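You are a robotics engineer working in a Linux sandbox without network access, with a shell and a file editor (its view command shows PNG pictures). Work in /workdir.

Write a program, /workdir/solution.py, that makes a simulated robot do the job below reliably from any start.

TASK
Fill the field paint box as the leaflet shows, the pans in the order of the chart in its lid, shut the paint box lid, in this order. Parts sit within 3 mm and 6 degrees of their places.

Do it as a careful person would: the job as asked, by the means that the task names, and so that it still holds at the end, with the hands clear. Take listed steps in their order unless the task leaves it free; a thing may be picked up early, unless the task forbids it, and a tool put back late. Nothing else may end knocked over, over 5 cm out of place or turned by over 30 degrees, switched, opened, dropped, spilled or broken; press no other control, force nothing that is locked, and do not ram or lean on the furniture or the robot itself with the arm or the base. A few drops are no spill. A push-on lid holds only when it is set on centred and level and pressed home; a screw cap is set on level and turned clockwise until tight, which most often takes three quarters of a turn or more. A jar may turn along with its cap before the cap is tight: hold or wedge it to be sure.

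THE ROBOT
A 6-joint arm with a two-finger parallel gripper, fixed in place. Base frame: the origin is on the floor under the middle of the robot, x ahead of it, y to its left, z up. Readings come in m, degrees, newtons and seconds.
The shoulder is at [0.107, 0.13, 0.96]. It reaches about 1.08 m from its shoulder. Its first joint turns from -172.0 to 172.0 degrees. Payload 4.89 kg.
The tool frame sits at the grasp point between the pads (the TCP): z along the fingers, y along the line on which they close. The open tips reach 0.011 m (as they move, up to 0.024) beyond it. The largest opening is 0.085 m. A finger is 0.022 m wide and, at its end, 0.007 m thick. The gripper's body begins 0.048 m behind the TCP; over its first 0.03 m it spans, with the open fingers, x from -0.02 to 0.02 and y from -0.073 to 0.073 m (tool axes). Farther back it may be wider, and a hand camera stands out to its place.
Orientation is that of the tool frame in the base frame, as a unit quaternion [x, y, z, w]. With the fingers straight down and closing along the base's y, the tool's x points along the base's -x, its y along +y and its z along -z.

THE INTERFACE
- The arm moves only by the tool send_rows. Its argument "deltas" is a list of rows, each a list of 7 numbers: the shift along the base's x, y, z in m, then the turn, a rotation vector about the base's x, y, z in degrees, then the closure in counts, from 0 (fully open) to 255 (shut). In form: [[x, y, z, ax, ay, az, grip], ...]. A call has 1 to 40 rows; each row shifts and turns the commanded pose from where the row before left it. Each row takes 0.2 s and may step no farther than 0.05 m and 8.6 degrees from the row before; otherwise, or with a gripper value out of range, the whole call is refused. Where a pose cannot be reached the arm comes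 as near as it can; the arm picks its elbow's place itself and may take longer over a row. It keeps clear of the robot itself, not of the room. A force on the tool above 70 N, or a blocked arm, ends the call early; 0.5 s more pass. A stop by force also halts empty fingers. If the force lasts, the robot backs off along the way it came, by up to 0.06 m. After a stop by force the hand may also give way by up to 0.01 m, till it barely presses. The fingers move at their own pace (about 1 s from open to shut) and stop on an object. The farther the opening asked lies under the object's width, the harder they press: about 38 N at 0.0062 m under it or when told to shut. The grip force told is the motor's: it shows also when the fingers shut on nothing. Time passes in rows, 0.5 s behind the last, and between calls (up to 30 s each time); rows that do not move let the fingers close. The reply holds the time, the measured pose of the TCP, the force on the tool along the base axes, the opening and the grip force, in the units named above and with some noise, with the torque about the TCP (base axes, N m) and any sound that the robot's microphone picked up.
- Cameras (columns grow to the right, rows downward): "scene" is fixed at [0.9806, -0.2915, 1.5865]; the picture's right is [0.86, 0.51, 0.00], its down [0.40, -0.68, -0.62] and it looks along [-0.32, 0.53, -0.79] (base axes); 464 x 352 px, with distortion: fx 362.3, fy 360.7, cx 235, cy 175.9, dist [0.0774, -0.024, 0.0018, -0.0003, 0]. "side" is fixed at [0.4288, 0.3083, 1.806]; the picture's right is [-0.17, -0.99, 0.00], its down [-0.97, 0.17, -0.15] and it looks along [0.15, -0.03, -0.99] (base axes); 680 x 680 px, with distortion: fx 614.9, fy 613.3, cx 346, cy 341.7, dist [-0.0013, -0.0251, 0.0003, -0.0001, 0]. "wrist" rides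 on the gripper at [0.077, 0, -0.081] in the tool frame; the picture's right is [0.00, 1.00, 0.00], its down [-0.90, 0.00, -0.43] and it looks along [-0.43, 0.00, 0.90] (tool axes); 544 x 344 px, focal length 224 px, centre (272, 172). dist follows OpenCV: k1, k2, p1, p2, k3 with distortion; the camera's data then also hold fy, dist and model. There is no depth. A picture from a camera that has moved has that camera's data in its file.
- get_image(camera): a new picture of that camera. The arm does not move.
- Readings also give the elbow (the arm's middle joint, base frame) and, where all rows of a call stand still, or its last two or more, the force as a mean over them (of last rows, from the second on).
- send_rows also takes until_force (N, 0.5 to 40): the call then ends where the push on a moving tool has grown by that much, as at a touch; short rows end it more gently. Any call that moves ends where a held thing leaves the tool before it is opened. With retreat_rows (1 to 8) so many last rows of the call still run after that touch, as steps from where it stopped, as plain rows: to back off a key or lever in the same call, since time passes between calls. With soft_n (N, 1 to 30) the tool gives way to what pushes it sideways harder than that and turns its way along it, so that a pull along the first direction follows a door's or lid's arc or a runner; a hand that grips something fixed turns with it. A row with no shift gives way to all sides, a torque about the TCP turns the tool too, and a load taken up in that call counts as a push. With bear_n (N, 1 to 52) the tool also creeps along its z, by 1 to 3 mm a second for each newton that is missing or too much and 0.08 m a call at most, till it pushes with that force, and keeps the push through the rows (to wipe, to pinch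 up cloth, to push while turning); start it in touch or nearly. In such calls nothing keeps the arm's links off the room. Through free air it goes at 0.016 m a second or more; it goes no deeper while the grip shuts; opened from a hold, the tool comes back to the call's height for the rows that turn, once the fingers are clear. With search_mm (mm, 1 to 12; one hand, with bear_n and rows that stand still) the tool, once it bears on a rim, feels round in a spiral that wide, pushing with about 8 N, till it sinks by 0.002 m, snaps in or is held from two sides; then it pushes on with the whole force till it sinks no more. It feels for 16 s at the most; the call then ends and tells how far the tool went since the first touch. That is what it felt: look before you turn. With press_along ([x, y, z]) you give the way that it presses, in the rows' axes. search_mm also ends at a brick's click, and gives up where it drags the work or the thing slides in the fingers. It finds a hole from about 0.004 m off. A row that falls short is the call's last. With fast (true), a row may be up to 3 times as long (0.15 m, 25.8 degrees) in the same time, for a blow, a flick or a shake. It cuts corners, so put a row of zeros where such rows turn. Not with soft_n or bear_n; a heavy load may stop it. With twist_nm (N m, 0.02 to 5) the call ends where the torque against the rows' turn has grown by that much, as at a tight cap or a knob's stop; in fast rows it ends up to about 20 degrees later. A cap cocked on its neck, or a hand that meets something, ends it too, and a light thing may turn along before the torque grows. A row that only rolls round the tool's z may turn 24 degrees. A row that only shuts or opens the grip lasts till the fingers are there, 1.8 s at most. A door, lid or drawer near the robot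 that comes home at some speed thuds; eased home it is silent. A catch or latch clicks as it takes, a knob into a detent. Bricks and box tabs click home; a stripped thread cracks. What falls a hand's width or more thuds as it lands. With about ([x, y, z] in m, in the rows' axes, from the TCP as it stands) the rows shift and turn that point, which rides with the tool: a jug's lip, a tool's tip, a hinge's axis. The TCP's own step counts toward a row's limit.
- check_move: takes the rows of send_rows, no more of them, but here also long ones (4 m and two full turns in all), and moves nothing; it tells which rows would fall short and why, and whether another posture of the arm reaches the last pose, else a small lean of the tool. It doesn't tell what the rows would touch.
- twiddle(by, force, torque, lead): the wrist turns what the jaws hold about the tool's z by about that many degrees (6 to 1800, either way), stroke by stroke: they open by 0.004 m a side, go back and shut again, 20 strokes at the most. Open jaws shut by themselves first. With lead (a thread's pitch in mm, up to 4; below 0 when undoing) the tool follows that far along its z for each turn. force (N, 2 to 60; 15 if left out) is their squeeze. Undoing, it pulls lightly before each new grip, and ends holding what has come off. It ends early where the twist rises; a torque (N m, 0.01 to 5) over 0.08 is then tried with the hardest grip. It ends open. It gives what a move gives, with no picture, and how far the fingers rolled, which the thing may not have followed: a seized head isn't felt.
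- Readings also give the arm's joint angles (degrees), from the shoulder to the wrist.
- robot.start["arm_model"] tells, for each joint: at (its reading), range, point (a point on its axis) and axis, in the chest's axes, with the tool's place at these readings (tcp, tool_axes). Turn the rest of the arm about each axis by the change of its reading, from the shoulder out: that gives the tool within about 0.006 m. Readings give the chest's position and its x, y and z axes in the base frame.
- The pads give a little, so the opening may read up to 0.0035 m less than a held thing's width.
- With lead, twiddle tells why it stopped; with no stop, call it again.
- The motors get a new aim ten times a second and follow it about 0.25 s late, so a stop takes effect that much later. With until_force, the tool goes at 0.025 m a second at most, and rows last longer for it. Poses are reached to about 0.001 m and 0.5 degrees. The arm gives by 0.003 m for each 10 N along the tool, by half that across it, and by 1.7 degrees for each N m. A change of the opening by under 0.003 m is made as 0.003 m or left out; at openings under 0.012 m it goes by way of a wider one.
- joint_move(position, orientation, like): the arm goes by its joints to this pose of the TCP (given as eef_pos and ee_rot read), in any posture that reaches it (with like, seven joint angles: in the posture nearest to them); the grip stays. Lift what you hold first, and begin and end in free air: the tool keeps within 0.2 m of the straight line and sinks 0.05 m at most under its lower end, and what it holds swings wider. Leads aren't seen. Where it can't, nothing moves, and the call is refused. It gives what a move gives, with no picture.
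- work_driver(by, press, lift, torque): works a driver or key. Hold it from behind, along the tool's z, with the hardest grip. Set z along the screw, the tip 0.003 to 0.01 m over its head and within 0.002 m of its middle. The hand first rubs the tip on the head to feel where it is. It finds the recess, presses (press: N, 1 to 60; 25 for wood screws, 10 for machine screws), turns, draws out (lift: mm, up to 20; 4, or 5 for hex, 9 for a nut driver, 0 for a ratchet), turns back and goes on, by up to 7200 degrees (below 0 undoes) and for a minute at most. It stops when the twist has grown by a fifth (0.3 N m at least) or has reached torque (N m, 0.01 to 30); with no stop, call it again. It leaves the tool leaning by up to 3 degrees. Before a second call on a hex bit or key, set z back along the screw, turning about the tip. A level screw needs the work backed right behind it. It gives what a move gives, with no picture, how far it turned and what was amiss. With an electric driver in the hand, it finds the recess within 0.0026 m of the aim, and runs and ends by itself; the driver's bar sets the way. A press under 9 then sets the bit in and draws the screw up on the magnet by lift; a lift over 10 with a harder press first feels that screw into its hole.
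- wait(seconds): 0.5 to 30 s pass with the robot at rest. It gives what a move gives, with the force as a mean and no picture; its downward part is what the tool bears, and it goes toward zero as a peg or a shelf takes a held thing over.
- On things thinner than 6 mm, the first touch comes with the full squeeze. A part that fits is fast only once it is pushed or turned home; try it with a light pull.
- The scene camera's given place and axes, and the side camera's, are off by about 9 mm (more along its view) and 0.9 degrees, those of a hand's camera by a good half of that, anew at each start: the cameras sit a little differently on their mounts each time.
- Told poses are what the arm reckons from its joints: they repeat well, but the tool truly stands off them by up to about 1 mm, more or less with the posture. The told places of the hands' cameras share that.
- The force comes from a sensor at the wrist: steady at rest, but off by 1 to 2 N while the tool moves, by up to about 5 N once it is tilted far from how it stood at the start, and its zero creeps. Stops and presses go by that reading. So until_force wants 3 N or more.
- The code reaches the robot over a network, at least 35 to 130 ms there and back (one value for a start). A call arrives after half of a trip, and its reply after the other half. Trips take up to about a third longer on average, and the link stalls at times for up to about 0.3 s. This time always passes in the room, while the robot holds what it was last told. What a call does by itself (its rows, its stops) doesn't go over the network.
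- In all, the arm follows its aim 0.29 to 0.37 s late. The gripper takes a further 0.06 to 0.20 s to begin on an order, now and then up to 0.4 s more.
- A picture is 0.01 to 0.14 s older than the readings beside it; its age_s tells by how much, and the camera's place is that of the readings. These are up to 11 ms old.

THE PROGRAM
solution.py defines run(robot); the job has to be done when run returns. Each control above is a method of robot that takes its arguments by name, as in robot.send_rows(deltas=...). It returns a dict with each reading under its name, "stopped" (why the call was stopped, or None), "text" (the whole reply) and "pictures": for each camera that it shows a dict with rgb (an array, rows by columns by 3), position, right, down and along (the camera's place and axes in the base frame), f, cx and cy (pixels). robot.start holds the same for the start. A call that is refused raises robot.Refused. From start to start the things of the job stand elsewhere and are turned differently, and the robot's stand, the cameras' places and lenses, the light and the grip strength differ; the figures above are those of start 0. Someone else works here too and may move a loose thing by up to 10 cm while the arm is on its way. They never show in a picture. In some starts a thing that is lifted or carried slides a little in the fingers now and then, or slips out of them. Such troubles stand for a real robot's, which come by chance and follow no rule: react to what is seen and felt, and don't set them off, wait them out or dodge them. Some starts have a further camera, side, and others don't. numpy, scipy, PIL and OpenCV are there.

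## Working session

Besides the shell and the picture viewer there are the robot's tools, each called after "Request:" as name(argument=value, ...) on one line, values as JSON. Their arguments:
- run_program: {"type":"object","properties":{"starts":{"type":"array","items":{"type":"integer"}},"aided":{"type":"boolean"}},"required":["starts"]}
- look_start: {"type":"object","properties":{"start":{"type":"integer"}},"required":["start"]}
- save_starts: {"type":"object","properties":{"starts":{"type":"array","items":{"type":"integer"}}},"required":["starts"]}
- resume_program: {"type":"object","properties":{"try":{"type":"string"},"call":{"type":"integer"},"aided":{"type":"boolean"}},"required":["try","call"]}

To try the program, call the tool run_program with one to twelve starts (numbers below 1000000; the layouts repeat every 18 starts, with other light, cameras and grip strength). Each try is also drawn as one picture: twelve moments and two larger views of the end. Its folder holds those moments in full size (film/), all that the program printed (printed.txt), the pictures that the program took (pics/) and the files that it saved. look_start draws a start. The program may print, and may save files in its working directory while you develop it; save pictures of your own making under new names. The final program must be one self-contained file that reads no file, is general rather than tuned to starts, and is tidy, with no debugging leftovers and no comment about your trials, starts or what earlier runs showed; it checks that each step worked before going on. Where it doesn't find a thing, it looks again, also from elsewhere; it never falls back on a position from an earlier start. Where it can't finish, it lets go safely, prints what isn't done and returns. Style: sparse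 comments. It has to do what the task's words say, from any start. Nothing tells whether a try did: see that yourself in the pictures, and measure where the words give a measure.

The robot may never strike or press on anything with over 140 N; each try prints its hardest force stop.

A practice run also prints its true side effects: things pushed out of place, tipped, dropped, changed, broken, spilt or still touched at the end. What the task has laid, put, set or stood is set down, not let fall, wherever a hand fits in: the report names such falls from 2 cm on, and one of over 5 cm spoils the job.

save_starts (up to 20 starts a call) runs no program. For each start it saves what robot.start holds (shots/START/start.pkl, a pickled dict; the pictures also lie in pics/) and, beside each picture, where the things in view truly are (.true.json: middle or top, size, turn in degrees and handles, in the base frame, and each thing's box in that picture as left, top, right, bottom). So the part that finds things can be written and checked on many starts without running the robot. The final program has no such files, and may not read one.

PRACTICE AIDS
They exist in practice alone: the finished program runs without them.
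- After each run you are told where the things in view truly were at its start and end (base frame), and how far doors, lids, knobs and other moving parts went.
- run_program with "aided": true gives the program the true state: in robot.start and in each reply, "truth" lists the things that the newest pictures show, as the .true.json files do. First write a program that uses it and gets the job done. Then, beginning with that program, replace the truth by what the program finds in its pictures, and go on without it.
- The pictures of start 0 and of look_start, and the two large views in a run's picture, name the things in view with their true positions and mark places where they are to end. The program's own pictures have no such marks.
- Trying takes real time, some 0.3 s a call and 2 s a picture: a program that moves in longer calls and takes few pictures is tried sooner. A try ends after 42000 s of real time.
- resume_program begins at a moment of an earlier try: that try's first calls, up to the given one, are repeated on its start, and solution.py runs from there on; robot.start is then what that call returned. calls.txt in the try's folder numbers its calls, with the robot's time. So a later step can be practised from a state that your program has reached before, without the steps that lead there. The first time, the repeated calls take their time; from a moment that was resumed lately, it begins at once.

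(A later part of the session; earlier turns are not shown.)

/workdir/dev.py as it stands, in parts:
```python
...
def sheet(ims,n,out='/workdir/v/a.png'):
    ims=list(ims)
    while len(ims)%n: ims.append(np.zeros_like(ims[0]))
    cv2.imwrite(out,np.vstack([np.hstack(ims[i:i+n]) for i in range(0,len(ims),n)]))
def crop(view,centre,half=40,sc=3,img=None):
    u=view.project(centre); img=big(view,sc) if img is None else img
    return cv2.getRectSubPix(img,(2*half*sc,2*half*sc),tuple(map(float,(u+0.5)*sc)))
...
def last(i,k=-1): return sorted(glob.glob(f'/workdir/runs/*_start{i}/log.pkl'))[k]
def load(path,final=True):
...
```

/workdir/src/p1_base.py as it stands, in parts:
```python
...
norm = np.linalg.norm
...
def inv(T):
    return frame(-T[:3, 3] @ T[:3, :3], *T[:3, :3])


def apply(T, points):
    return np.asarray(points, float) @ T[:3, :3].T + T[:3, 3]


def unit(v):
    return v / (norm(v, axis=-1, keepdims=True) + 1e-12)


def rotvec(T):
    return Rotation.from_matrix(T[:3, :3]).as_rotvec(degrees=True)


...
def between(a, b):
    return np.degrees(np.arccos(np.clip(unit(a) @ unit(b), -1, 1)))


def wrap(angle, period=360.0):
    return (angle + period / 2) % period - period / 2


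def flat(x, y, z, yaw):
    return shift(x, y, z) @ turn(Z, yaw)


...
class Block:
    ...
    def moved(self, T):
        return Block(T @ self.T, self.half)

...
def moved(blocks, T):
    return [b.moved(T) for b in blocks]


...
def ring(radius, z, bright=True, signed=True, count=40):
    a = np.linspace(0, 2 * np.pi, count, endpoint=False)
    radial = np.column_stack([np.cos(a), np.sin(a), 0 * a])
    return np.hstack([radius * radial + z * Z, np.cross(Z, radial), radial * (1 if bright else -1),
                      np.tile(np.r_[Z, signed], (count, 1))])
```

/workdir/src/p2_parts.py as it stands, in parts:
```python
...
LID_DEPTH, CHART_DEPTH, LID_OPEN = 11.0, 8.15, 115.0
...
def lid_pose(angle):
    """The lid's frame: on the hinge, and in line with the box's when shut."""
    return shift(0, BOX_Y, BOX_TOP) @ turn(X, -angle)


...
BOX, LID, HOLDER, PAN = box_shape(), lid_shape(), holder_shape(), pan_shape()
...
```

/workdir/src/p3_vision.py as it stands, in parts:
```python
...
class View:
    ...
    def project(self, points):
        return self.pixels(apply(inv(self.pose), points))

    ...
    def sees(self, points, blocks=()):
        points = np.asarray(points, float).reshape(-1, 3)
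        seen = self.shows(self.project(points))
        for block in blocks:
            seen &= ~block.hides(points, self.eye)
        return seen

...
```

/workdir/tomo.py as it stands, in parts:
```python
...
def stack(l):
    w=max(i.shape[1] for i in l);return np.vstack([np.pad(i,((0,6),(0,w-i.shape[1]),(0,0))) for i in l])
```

View /workdir/v/a.png

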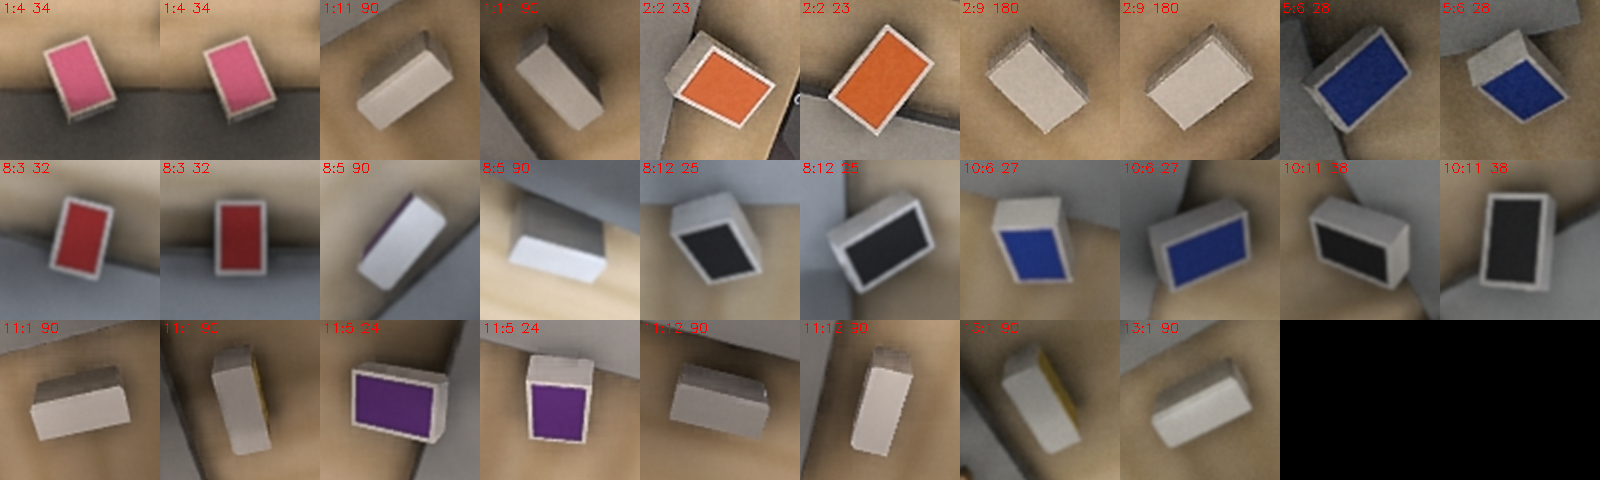

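```bash
cd /workdir && python - <<'EOF'
from dev import *
ims=[]
for i in (0,2,5,8,10,11,13):
    L,arm,V=load(last(i))
    for name in ('small sponge','gouache tube','travel brush'):
        k,t=[(k,t) for k,t in enumerate(L['things']) if t['name']==name][0]
        p=apply(inv(arm.rig.work),1000*np.array(t['centre']))
        for v in [v for v in V if v.tag==f'close{k}'][:1 if 'brush' in name else 2]:
            c=cv2.resize(crop(v,p,90 if 'brush' in name else 62,2),(248,248)); cv2.putText(c,f"{i}:{k} {t['tilt']}",(2,12),0,.45,(0,0,255),1); ims.append(c)
    ks=[t for t in L['things'] if t['name']=='water cup']
    p=apply(inv(arm.rig.work),1000*np.array(ks[0]['centre'])) if ks else np.array([-200,27,9.])
    vs=sorted([v for v in V if v.sees(p+ring(30,0)[:,:3]).all()],key=lambda v:norm(v.eye-p))
    ims+=[cv2.resize(crop(v,p,40,3),(248,248)) for v in vs[:2]]
sheet(ims,7)
EOF
```

```text
(no output)
```

View /workdir/v/a.png

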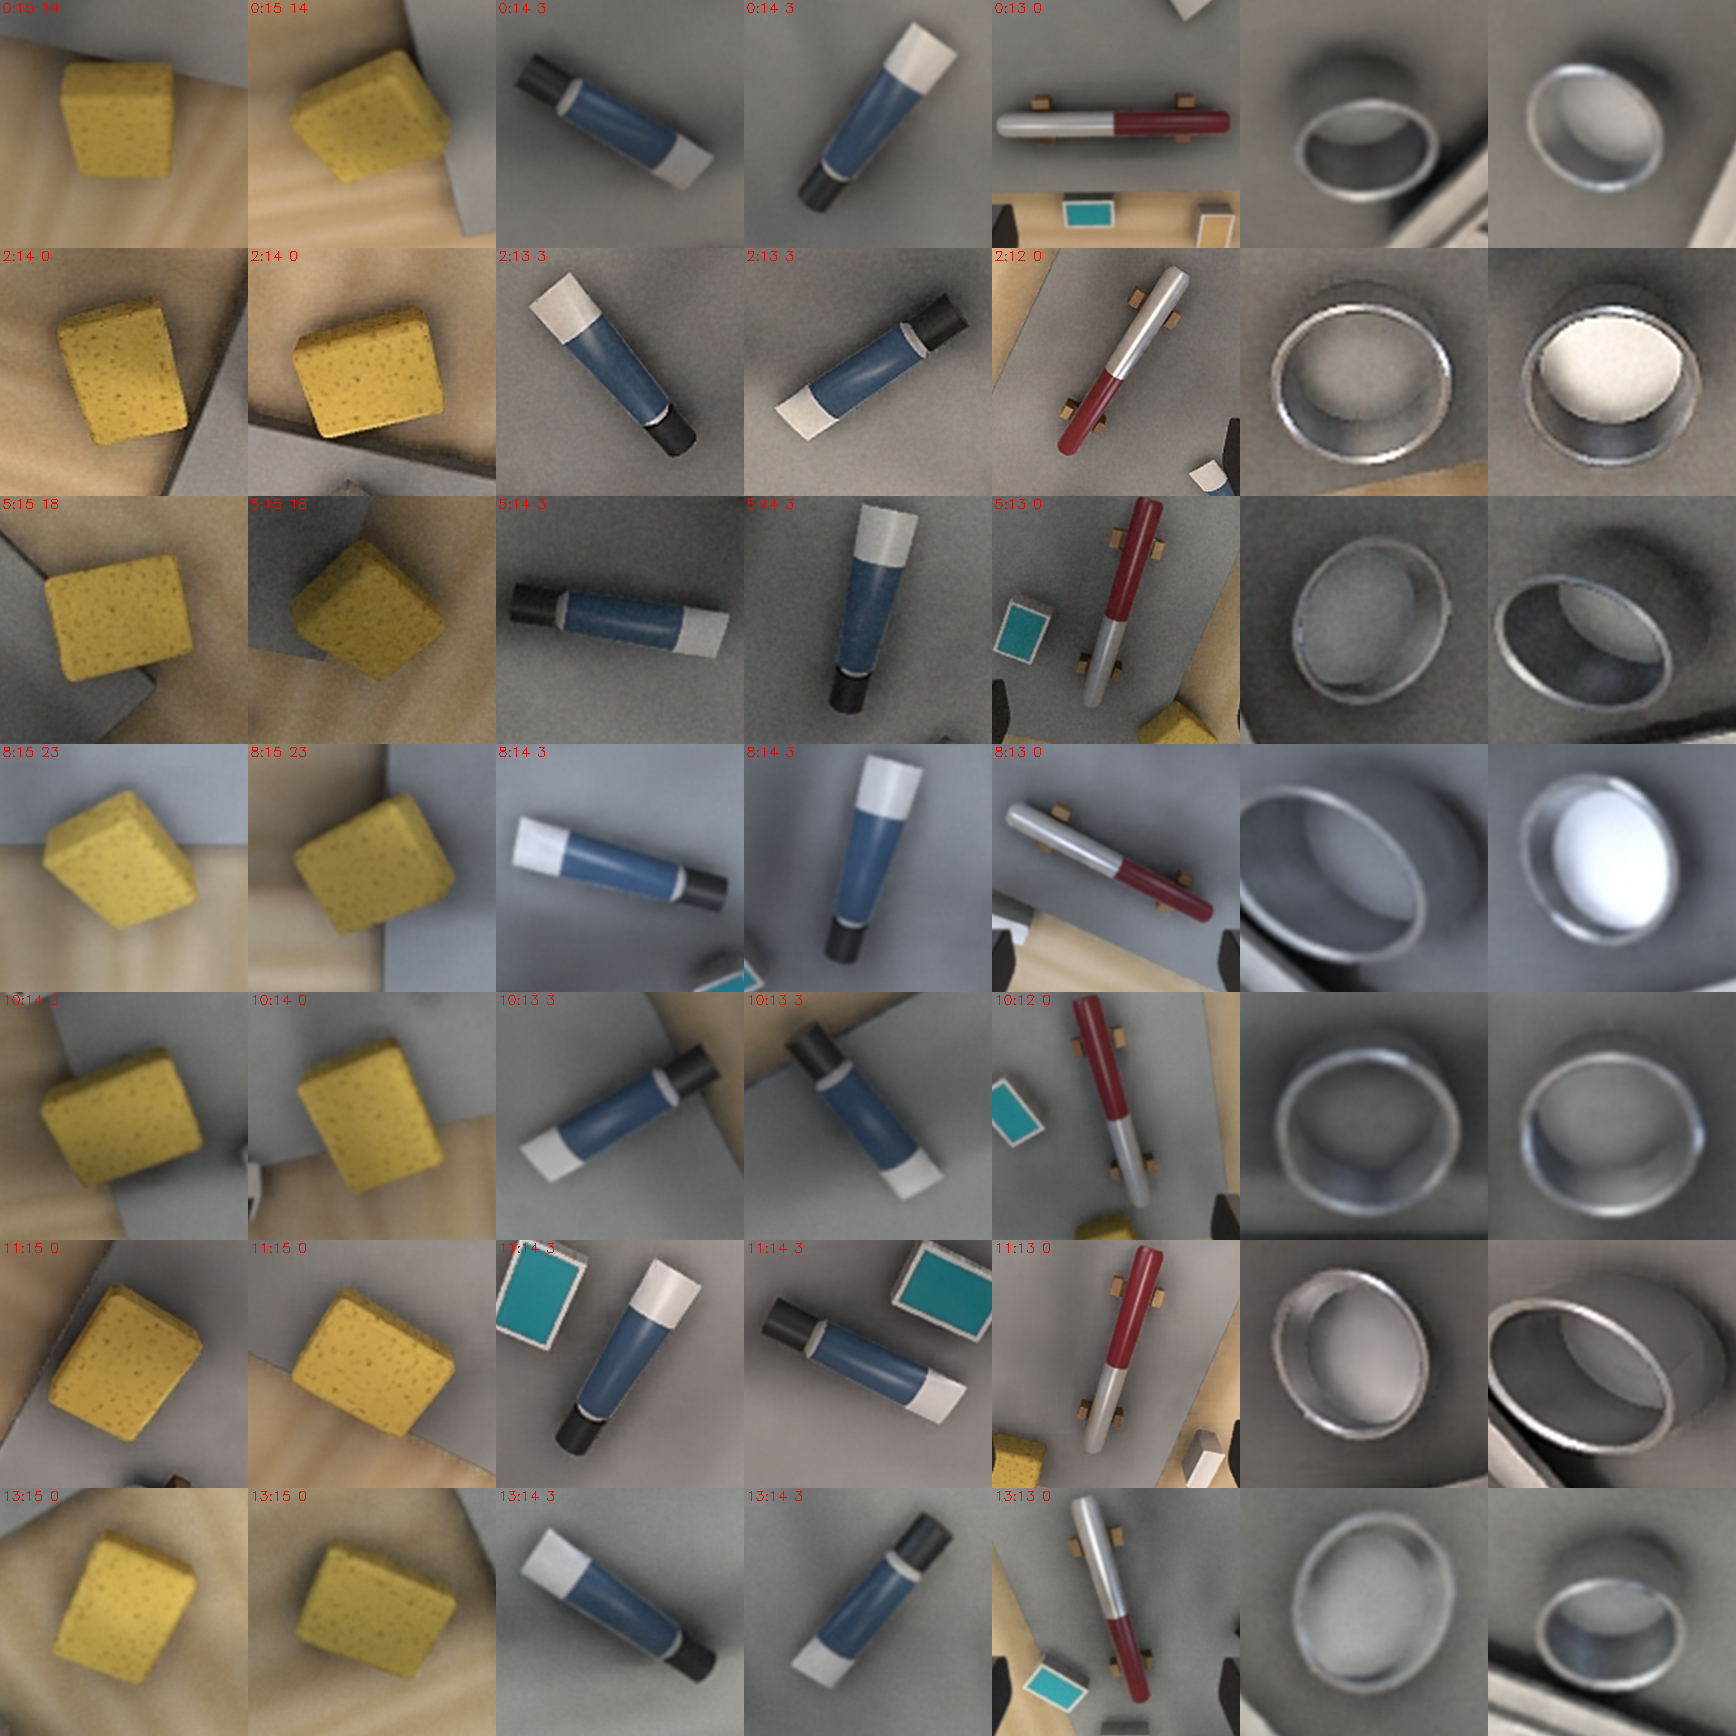

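```bash
cd /workdir && cat >> dev.py <<'EOF'
COL={0:'007_start0',**{i:f'008_start{i}/' for i in (1,2,5,8,10,11,13)}}
def tpos(arm,t): return apply(inv(arm.rig.work),1000*np.array(t['centre']))
def tyaw(arm,t): return wrap(t['yaw']-rotvec(arm.rig.work)[2])
EOF
python - <<'EOF'
from dev import *
def lin(v,P):
    u,w=np.float32(v.project(np.reshape(P,(-1,1,3)))).T
    return cv2.remap(v.linear,u,w,cv2.INTER_LINEAR)[0]
for i,r in COL.items():
    L,arm,V=load(r)
    paper=apply(lid_pose(115),[[x,-y,CHART_DEPTH] for x in np.arange(-95,96,5) for y in (14,69,75,81,137)])
    ws=[]
    for v in V[1:8]:
        c=lin(v,paper[v.sees(paper)]); c=c[c.min(1)>np.percentile(c.min(1),60)]; ws.append(np.median(c,0))
    ws=np.array(ws); w=np.median(ws/ws[:,1:2],0)
    def f(P,vs):
        o=[]
        for v in vs:
            P=np.reshape(P,(-1,3))
            if v.sees(P,moved(LID.blocks,lid_pose(115))).all():
                c=np.median(lin(v,P),0)/w; o.append([np.log(c[0]/c[1]),np.log(c[2]/c[1]),c.min()/np.median(lin(v,M[v.sees(M)]).min(1))])
        return ' '.join('%.1f/%.1f'%tuple(a) for a in np.percentile(o,[10,90],axis=0).T) if o else '-'
    M=np.array([[x,y,0] for x in range(-330,331,30) for y in range(-140,191,30) if abs(x)>130 and not(x<-140 and y>50)])
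    T={t['name']:flat(*tpos(arm,t),tyaw(arm,t)) for t in L['things']}; vs=V[8:]
    g=np.array([[x,y,0] for x in(-3,0,3) for y in (-3,0,3)])
    print(i,w,ws.std(0)/ws.mean(0),'\n  mat',f(g+(150,-20,0),vs),'| wood',f(g*3+(-390,60,-11),vs),'| sponge',f(apply(T['small sponge'],g+(0,0,8)),vs),'\n  tube',f(apply(T['gouache tube'],g*(2,.8,0)+(0,0,4)),vs),'| red',f(apply(T['travel brush'],g*(3,.5,0)+(-25,0,4)),vs),'| holder',f(apply(T['pan holder'],g*(15,.5,0)+(0,53,-6)),vs),'| box',f(g*5,vs))
EOF
```

```text
0 [1.12 1.   0.88] [0.08 0.08 0.08] 
  mat -0.1/-0.0 0.0/0.1 1.1/1.3 | wood 0.3/0.3 -0.6/-0.5 0.9/1.2 | sponge 0.3/0.3 -1.6/-1.3 0.3/1.3 
  tube -0.6/-0.5 0.5/0.6 0.2/0.4 | red 1.2/1.7 0.1/0.3 0.1/0.5 | holder 0.0/0.0 -0.1/-0.0 1.7/3.9 | box -0.4/-0.3 0.4/0.5 0.2/0.4Traceback (most recent call last):
  File "<stdin>", line 6, in <module>
  File "/workdir/dev.py", line 33, in load
    L=pickle.load(open(path if str(path).endswith('.pkl') else glob.glob(f'/workdir/runs/{path}*/log.pkl')[0],'rb'))
                                                               ~~~~~~~~~~~~~~~~~~~~~~~~~~~~~~~~~~~~~~~~~~~^^^
IndexError: list index out of range
```

```bash
cd /workdir && sed -i "s#glob.glob(f'/workdir/runs/{path}\*/log.pkl')\[0\]#f'/workdir/runs/{path}/log.pkl'#; s#008_start{i}/#008_start{i}#" dev.py && cat > /tmp/c.py <<'EOF'
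import sys; sys.path.insert(0,'/workdir')
from dev import *
def lin(v,P):
    u,w=np.float32(v.project(np.reshape(P,(-1,1,3)))).T
    return cv2.remap(v.linear,u,w,cv2.INTER_LINEAR)[0]
for i,r in COL.items():
    L,arm,V=load(r)
    paper=apply(lid_pose(115),[[x,-y,CHART_DEPTH] for x in np.arange(-95,96,5) for y in (14,69,75,81,137)])
    ws=[]
    for v in V[1:8]:
        c=lin(v,paper[v.sees(paper)]); c=c[c.min(1)>np.percentile(c.min(1),60)]; ws.append(np.median(c,0))
    ws=np.array(ws); w=np.median(ws/ws[:,1:2],0)
    def f(P,vs):
        o=[]
        for v in vs:
            P=np.reshape(P,(-1,3))
            if v.sees(P,moved(LID.blocks,lid_pose(115))).all():
                c=np.median(lin(v,P),0)/w; o.append([np.log(c[0]/c[1]),np.log(c[2]/c[1]),c.min()/np.median(lin(v,M[v.sees(M)]).min(1))])
        return ' '.join('%.1f/%.1f'%tuple(a) for a in np.nanpercentile(o,[10,90],axis=0).T) if o else '-'
    M=np.array([[x,y,0] for x in range(-330,331,30) for y in range(-140,191,30) if abs(x)>130 and not(x<-140 and y>50)])
    T={t['name']:flat(*tpos(arm,t),tyaw(arm,t)) for t in L['things']}; vs=[v for v in V[8:] if v.sees(M).any()]
    g=np.array([[x,y,0] for x in(-3,0,3) for y in (-3,0,3)])
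    print(i,w,'mat',f(g+(150,-20,0),vs),'| wood',f(g*3+(-390,60,-11),vs),'| sponge',f(apply(T['small sponge'],g+(0,0,8)),vs),'\n  tube',f(apply(T['gouache tube'],g*(2,.8,0)+(0,0,4)),vs),'| red',f(apply(T['travel brush'],g*(3,.5,0)+(-25,0,4)),vs),'| holder',f(apply(T['pan holder'],g*(15,.5,0)+(0,53,-6)),vs),'| box',f(g*5,vs))
EOF
python /tmp/c.py
```

```text
0 [1.12 1.   0.88] mat -0.1/-0.0 0.0/0.1 1.1/1.3 | wood 0.3/0.3 -0.6/-0.5 0.9/1.2 | sponge 0.3/0.3 -1.6/-1.3 0.3/1.3 
  tube -0.6/-0.5 0.5/0.6 0.2/0.4 | red 1.2/1.7 0.1/0.3 0.1/0.5 | holder 0.0/0.0 -0.1/-0.0 1.7/3.9 | box -0.4/-0.3 0.4/0.5 0.2/0.4
1 [1.17 1.   0.85] mat -0.0/-0.0 0.0/0.1 0.9/1.4 | wood 0.3/0.3 -0.6/-0.5 0.5/1.1 | sponge 0.3/0.3 -1.6/-1.5 0.4/0.5 
  tube -0.6/-0.5 0.4/0.6 0.2/0.5 | red 1.1/1.7 0.1/0.3 0.1/0.5 | holder 0.0/0.0 -0.0/-0.0 4.2/4.8 | box -0.5/-0.3 0.4/0.6 0.2/0.3
2 [1.14 1.   0.87] mat -0.0/-0.0 0.0/0.0 0.9/1.5 | wood 0.3/0.3 -0.6/-0.5 0.9/1.3 | sponge 0.3/0.4 -1.5/-1.5 0.3/0.7 
  tube -0.6/-0.5 0.5/0.6 0.2/0.5 | red 1.3/1.9 0.1/0.3 0.1/0.7 | holder 0.0/0.1 -0.1/-0.1 2.4/3.9 | box -0.4/-0.3 0.3/0.5 0.2/0.3
5 [1.04 1.   0.91] mat -0.1/-0.0 0.0/0.0 0.9/1.3 | wood 0.3/0.3 -0.6/-0.5 0.9/1.1 | sponge 0.3/0.4 -1.7/-1.6 0.3/0.6 
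  tube -0.7/-0.4 0.4/0.6 0.2/0.4 | red 1.0/1.8 0.1/0.3 0.1/0.5 | holder 0.0/0.0 -0.0/-0.0 2.6/5.1 | box -0.5/-0.3 0.4/0.6 0.1/0.3
8 [0.96 1.   1.06] mat -0.0/0.4 -0.6/0.1 0.4/1.3 | wood 0.2/0.3 -0.4/-0.4 1.0/1.3 | sponge 0.3/0.3 -1.5/-1.4 0.3/0.5 
  tube -0.6/-0.4 0.5/0.6 0.3/0.5 | red 1.3/1.7 0.2/0.3 0.2/0.4 | holder -0.0/-0.0 0.1/0.1 3.7/4.1 | box -0.5/-0.3 0.5/0.6 0.2/0.3
10 [1.01 1.   0.98] mat -0.0/-0.0 0.0/0.0 0.9/1.2 | wood 0.3/0.3 -0.6/-0.5 0.9/1.2 | sponge 0.3/0.4 -1.6/-1.5 0.3/0.6 
  tube -0.7/-0.6 0.6/0.6 0.1/0.3 | red 1.2/1.8 0.1/0.4 0.1/0.4 | holder -0.0/0.0 -0.0/-0.0 2.3/4.0 | box -0.5/-0.3 0.3/0.5 0.1/0.3
11 [1.16 1.   0.9 ] mat -0.1/-0.0 0.0/0.1 1.1/1.4 | wood 0.3/0.3 -0.6/-0.5 0.8/1.3 | sponge 0.3/0.3 -1.6/-1.5 0.3/0.6 
  tube -0.7/-0.4 0.4/0.6 0.2/0.5 | red 0.9/1.5 0.1/0.3 0.1/0.6 | holder 0.0/0.0 -0.0/-0.0 3.9/5.0 | box -0.4/-0.3 0.4/0.5 0.2/0.4
13 [1.04 1.   0.92] mat -0.1/-0.0 0.0/0.1 1.0/1.2 | wood 0.3/0.3 -0.6/-0.4 0.5/1.1 | sponge 0.3/0.3 -1.5/-1.5 0.3/0.5 
  tube -0.7/-0.5 0.5/0.6 0.1/0.4 | red 1.1/1.8 0.1/0.3 0.1/0.3 | holder 0.0/0.0 -0.1/-0.0 2.3/3.7 | box -0.4/-0.3 0.4/0.5 0.2/0.4
```

```bash
cd /workdir && python - <<'EOF'
from dev import *
ims=[]
def rect(v,T,hx,hy,s=8):
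    X_,Y_=np.meshgrid(np.arange(-hx,hx,1/s),np.arange(hy,-hy,-1/s))
    u=np.float32(v.project(apply(T,np.stack([X_,Y_,0*X_],-1))))
    im=cv2.remap(v.rgb[:,:,::-1],u[...,0],u[...,1],cv2.INTER_CUBIC)
    for x in range(-hx,hx,5):
        for y in range(-hy,hy,5): cv2.circle(im,((x+hx)*s,(y+hy)*s),2 if x*y==0 else 1,(0,255,0),-1)
    d=apply(inv(T),v.eye); cv2.putText(im,str(d.round()),(2,14),0,.5,(0,255,255),1)
    return im
for i in (2,11,1):
    L,arm,V=load(COL[i])
    t=[t for t in L['things'] if t['name']=='gouache tube'][0]; T=flat(*tpos(arm,t),tyaw(arm,t))
    vs=[v for v in V if v.sees(apply(T,[[-40,0,0],[40,0,0]])).all() and norm(v.eye-T[:3,3])<260]
    a=min(vs,key=lambda v:between(v.eye-T[:3,3],Z)); b=max(vs,key=lambda v:abs(unit(apply(inv(T),v.eye))[1]))
    ims+=[rect(a,T,60,15,7),rect(b,T,60,15,7)]
for i in (2,11):
    L,arm,V=load(COL[i])
    t=[t for t in L['things'] if t['name']=='travel brush'][0]; T=flat(*tpos(arm,t),tyaw(arm,t))
    vs=[v for v in V if v.sees(apply(T,[[-60,0,0],[60,0,0]])).all() and norm(v.eye-T[:3,3])<260]
    a=min(vs,key=lambda v:between(v.eye-T[:3,3],Z)); b=max(vs,key=lambda v:abs(unit(apply(inv(T),v.eye))[1]))
    ims+=[rect(a,T,60,15,7),rect(b,T,60,15,7)]
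sheet(ims,2)
EOF
```

```text
(no output)
```

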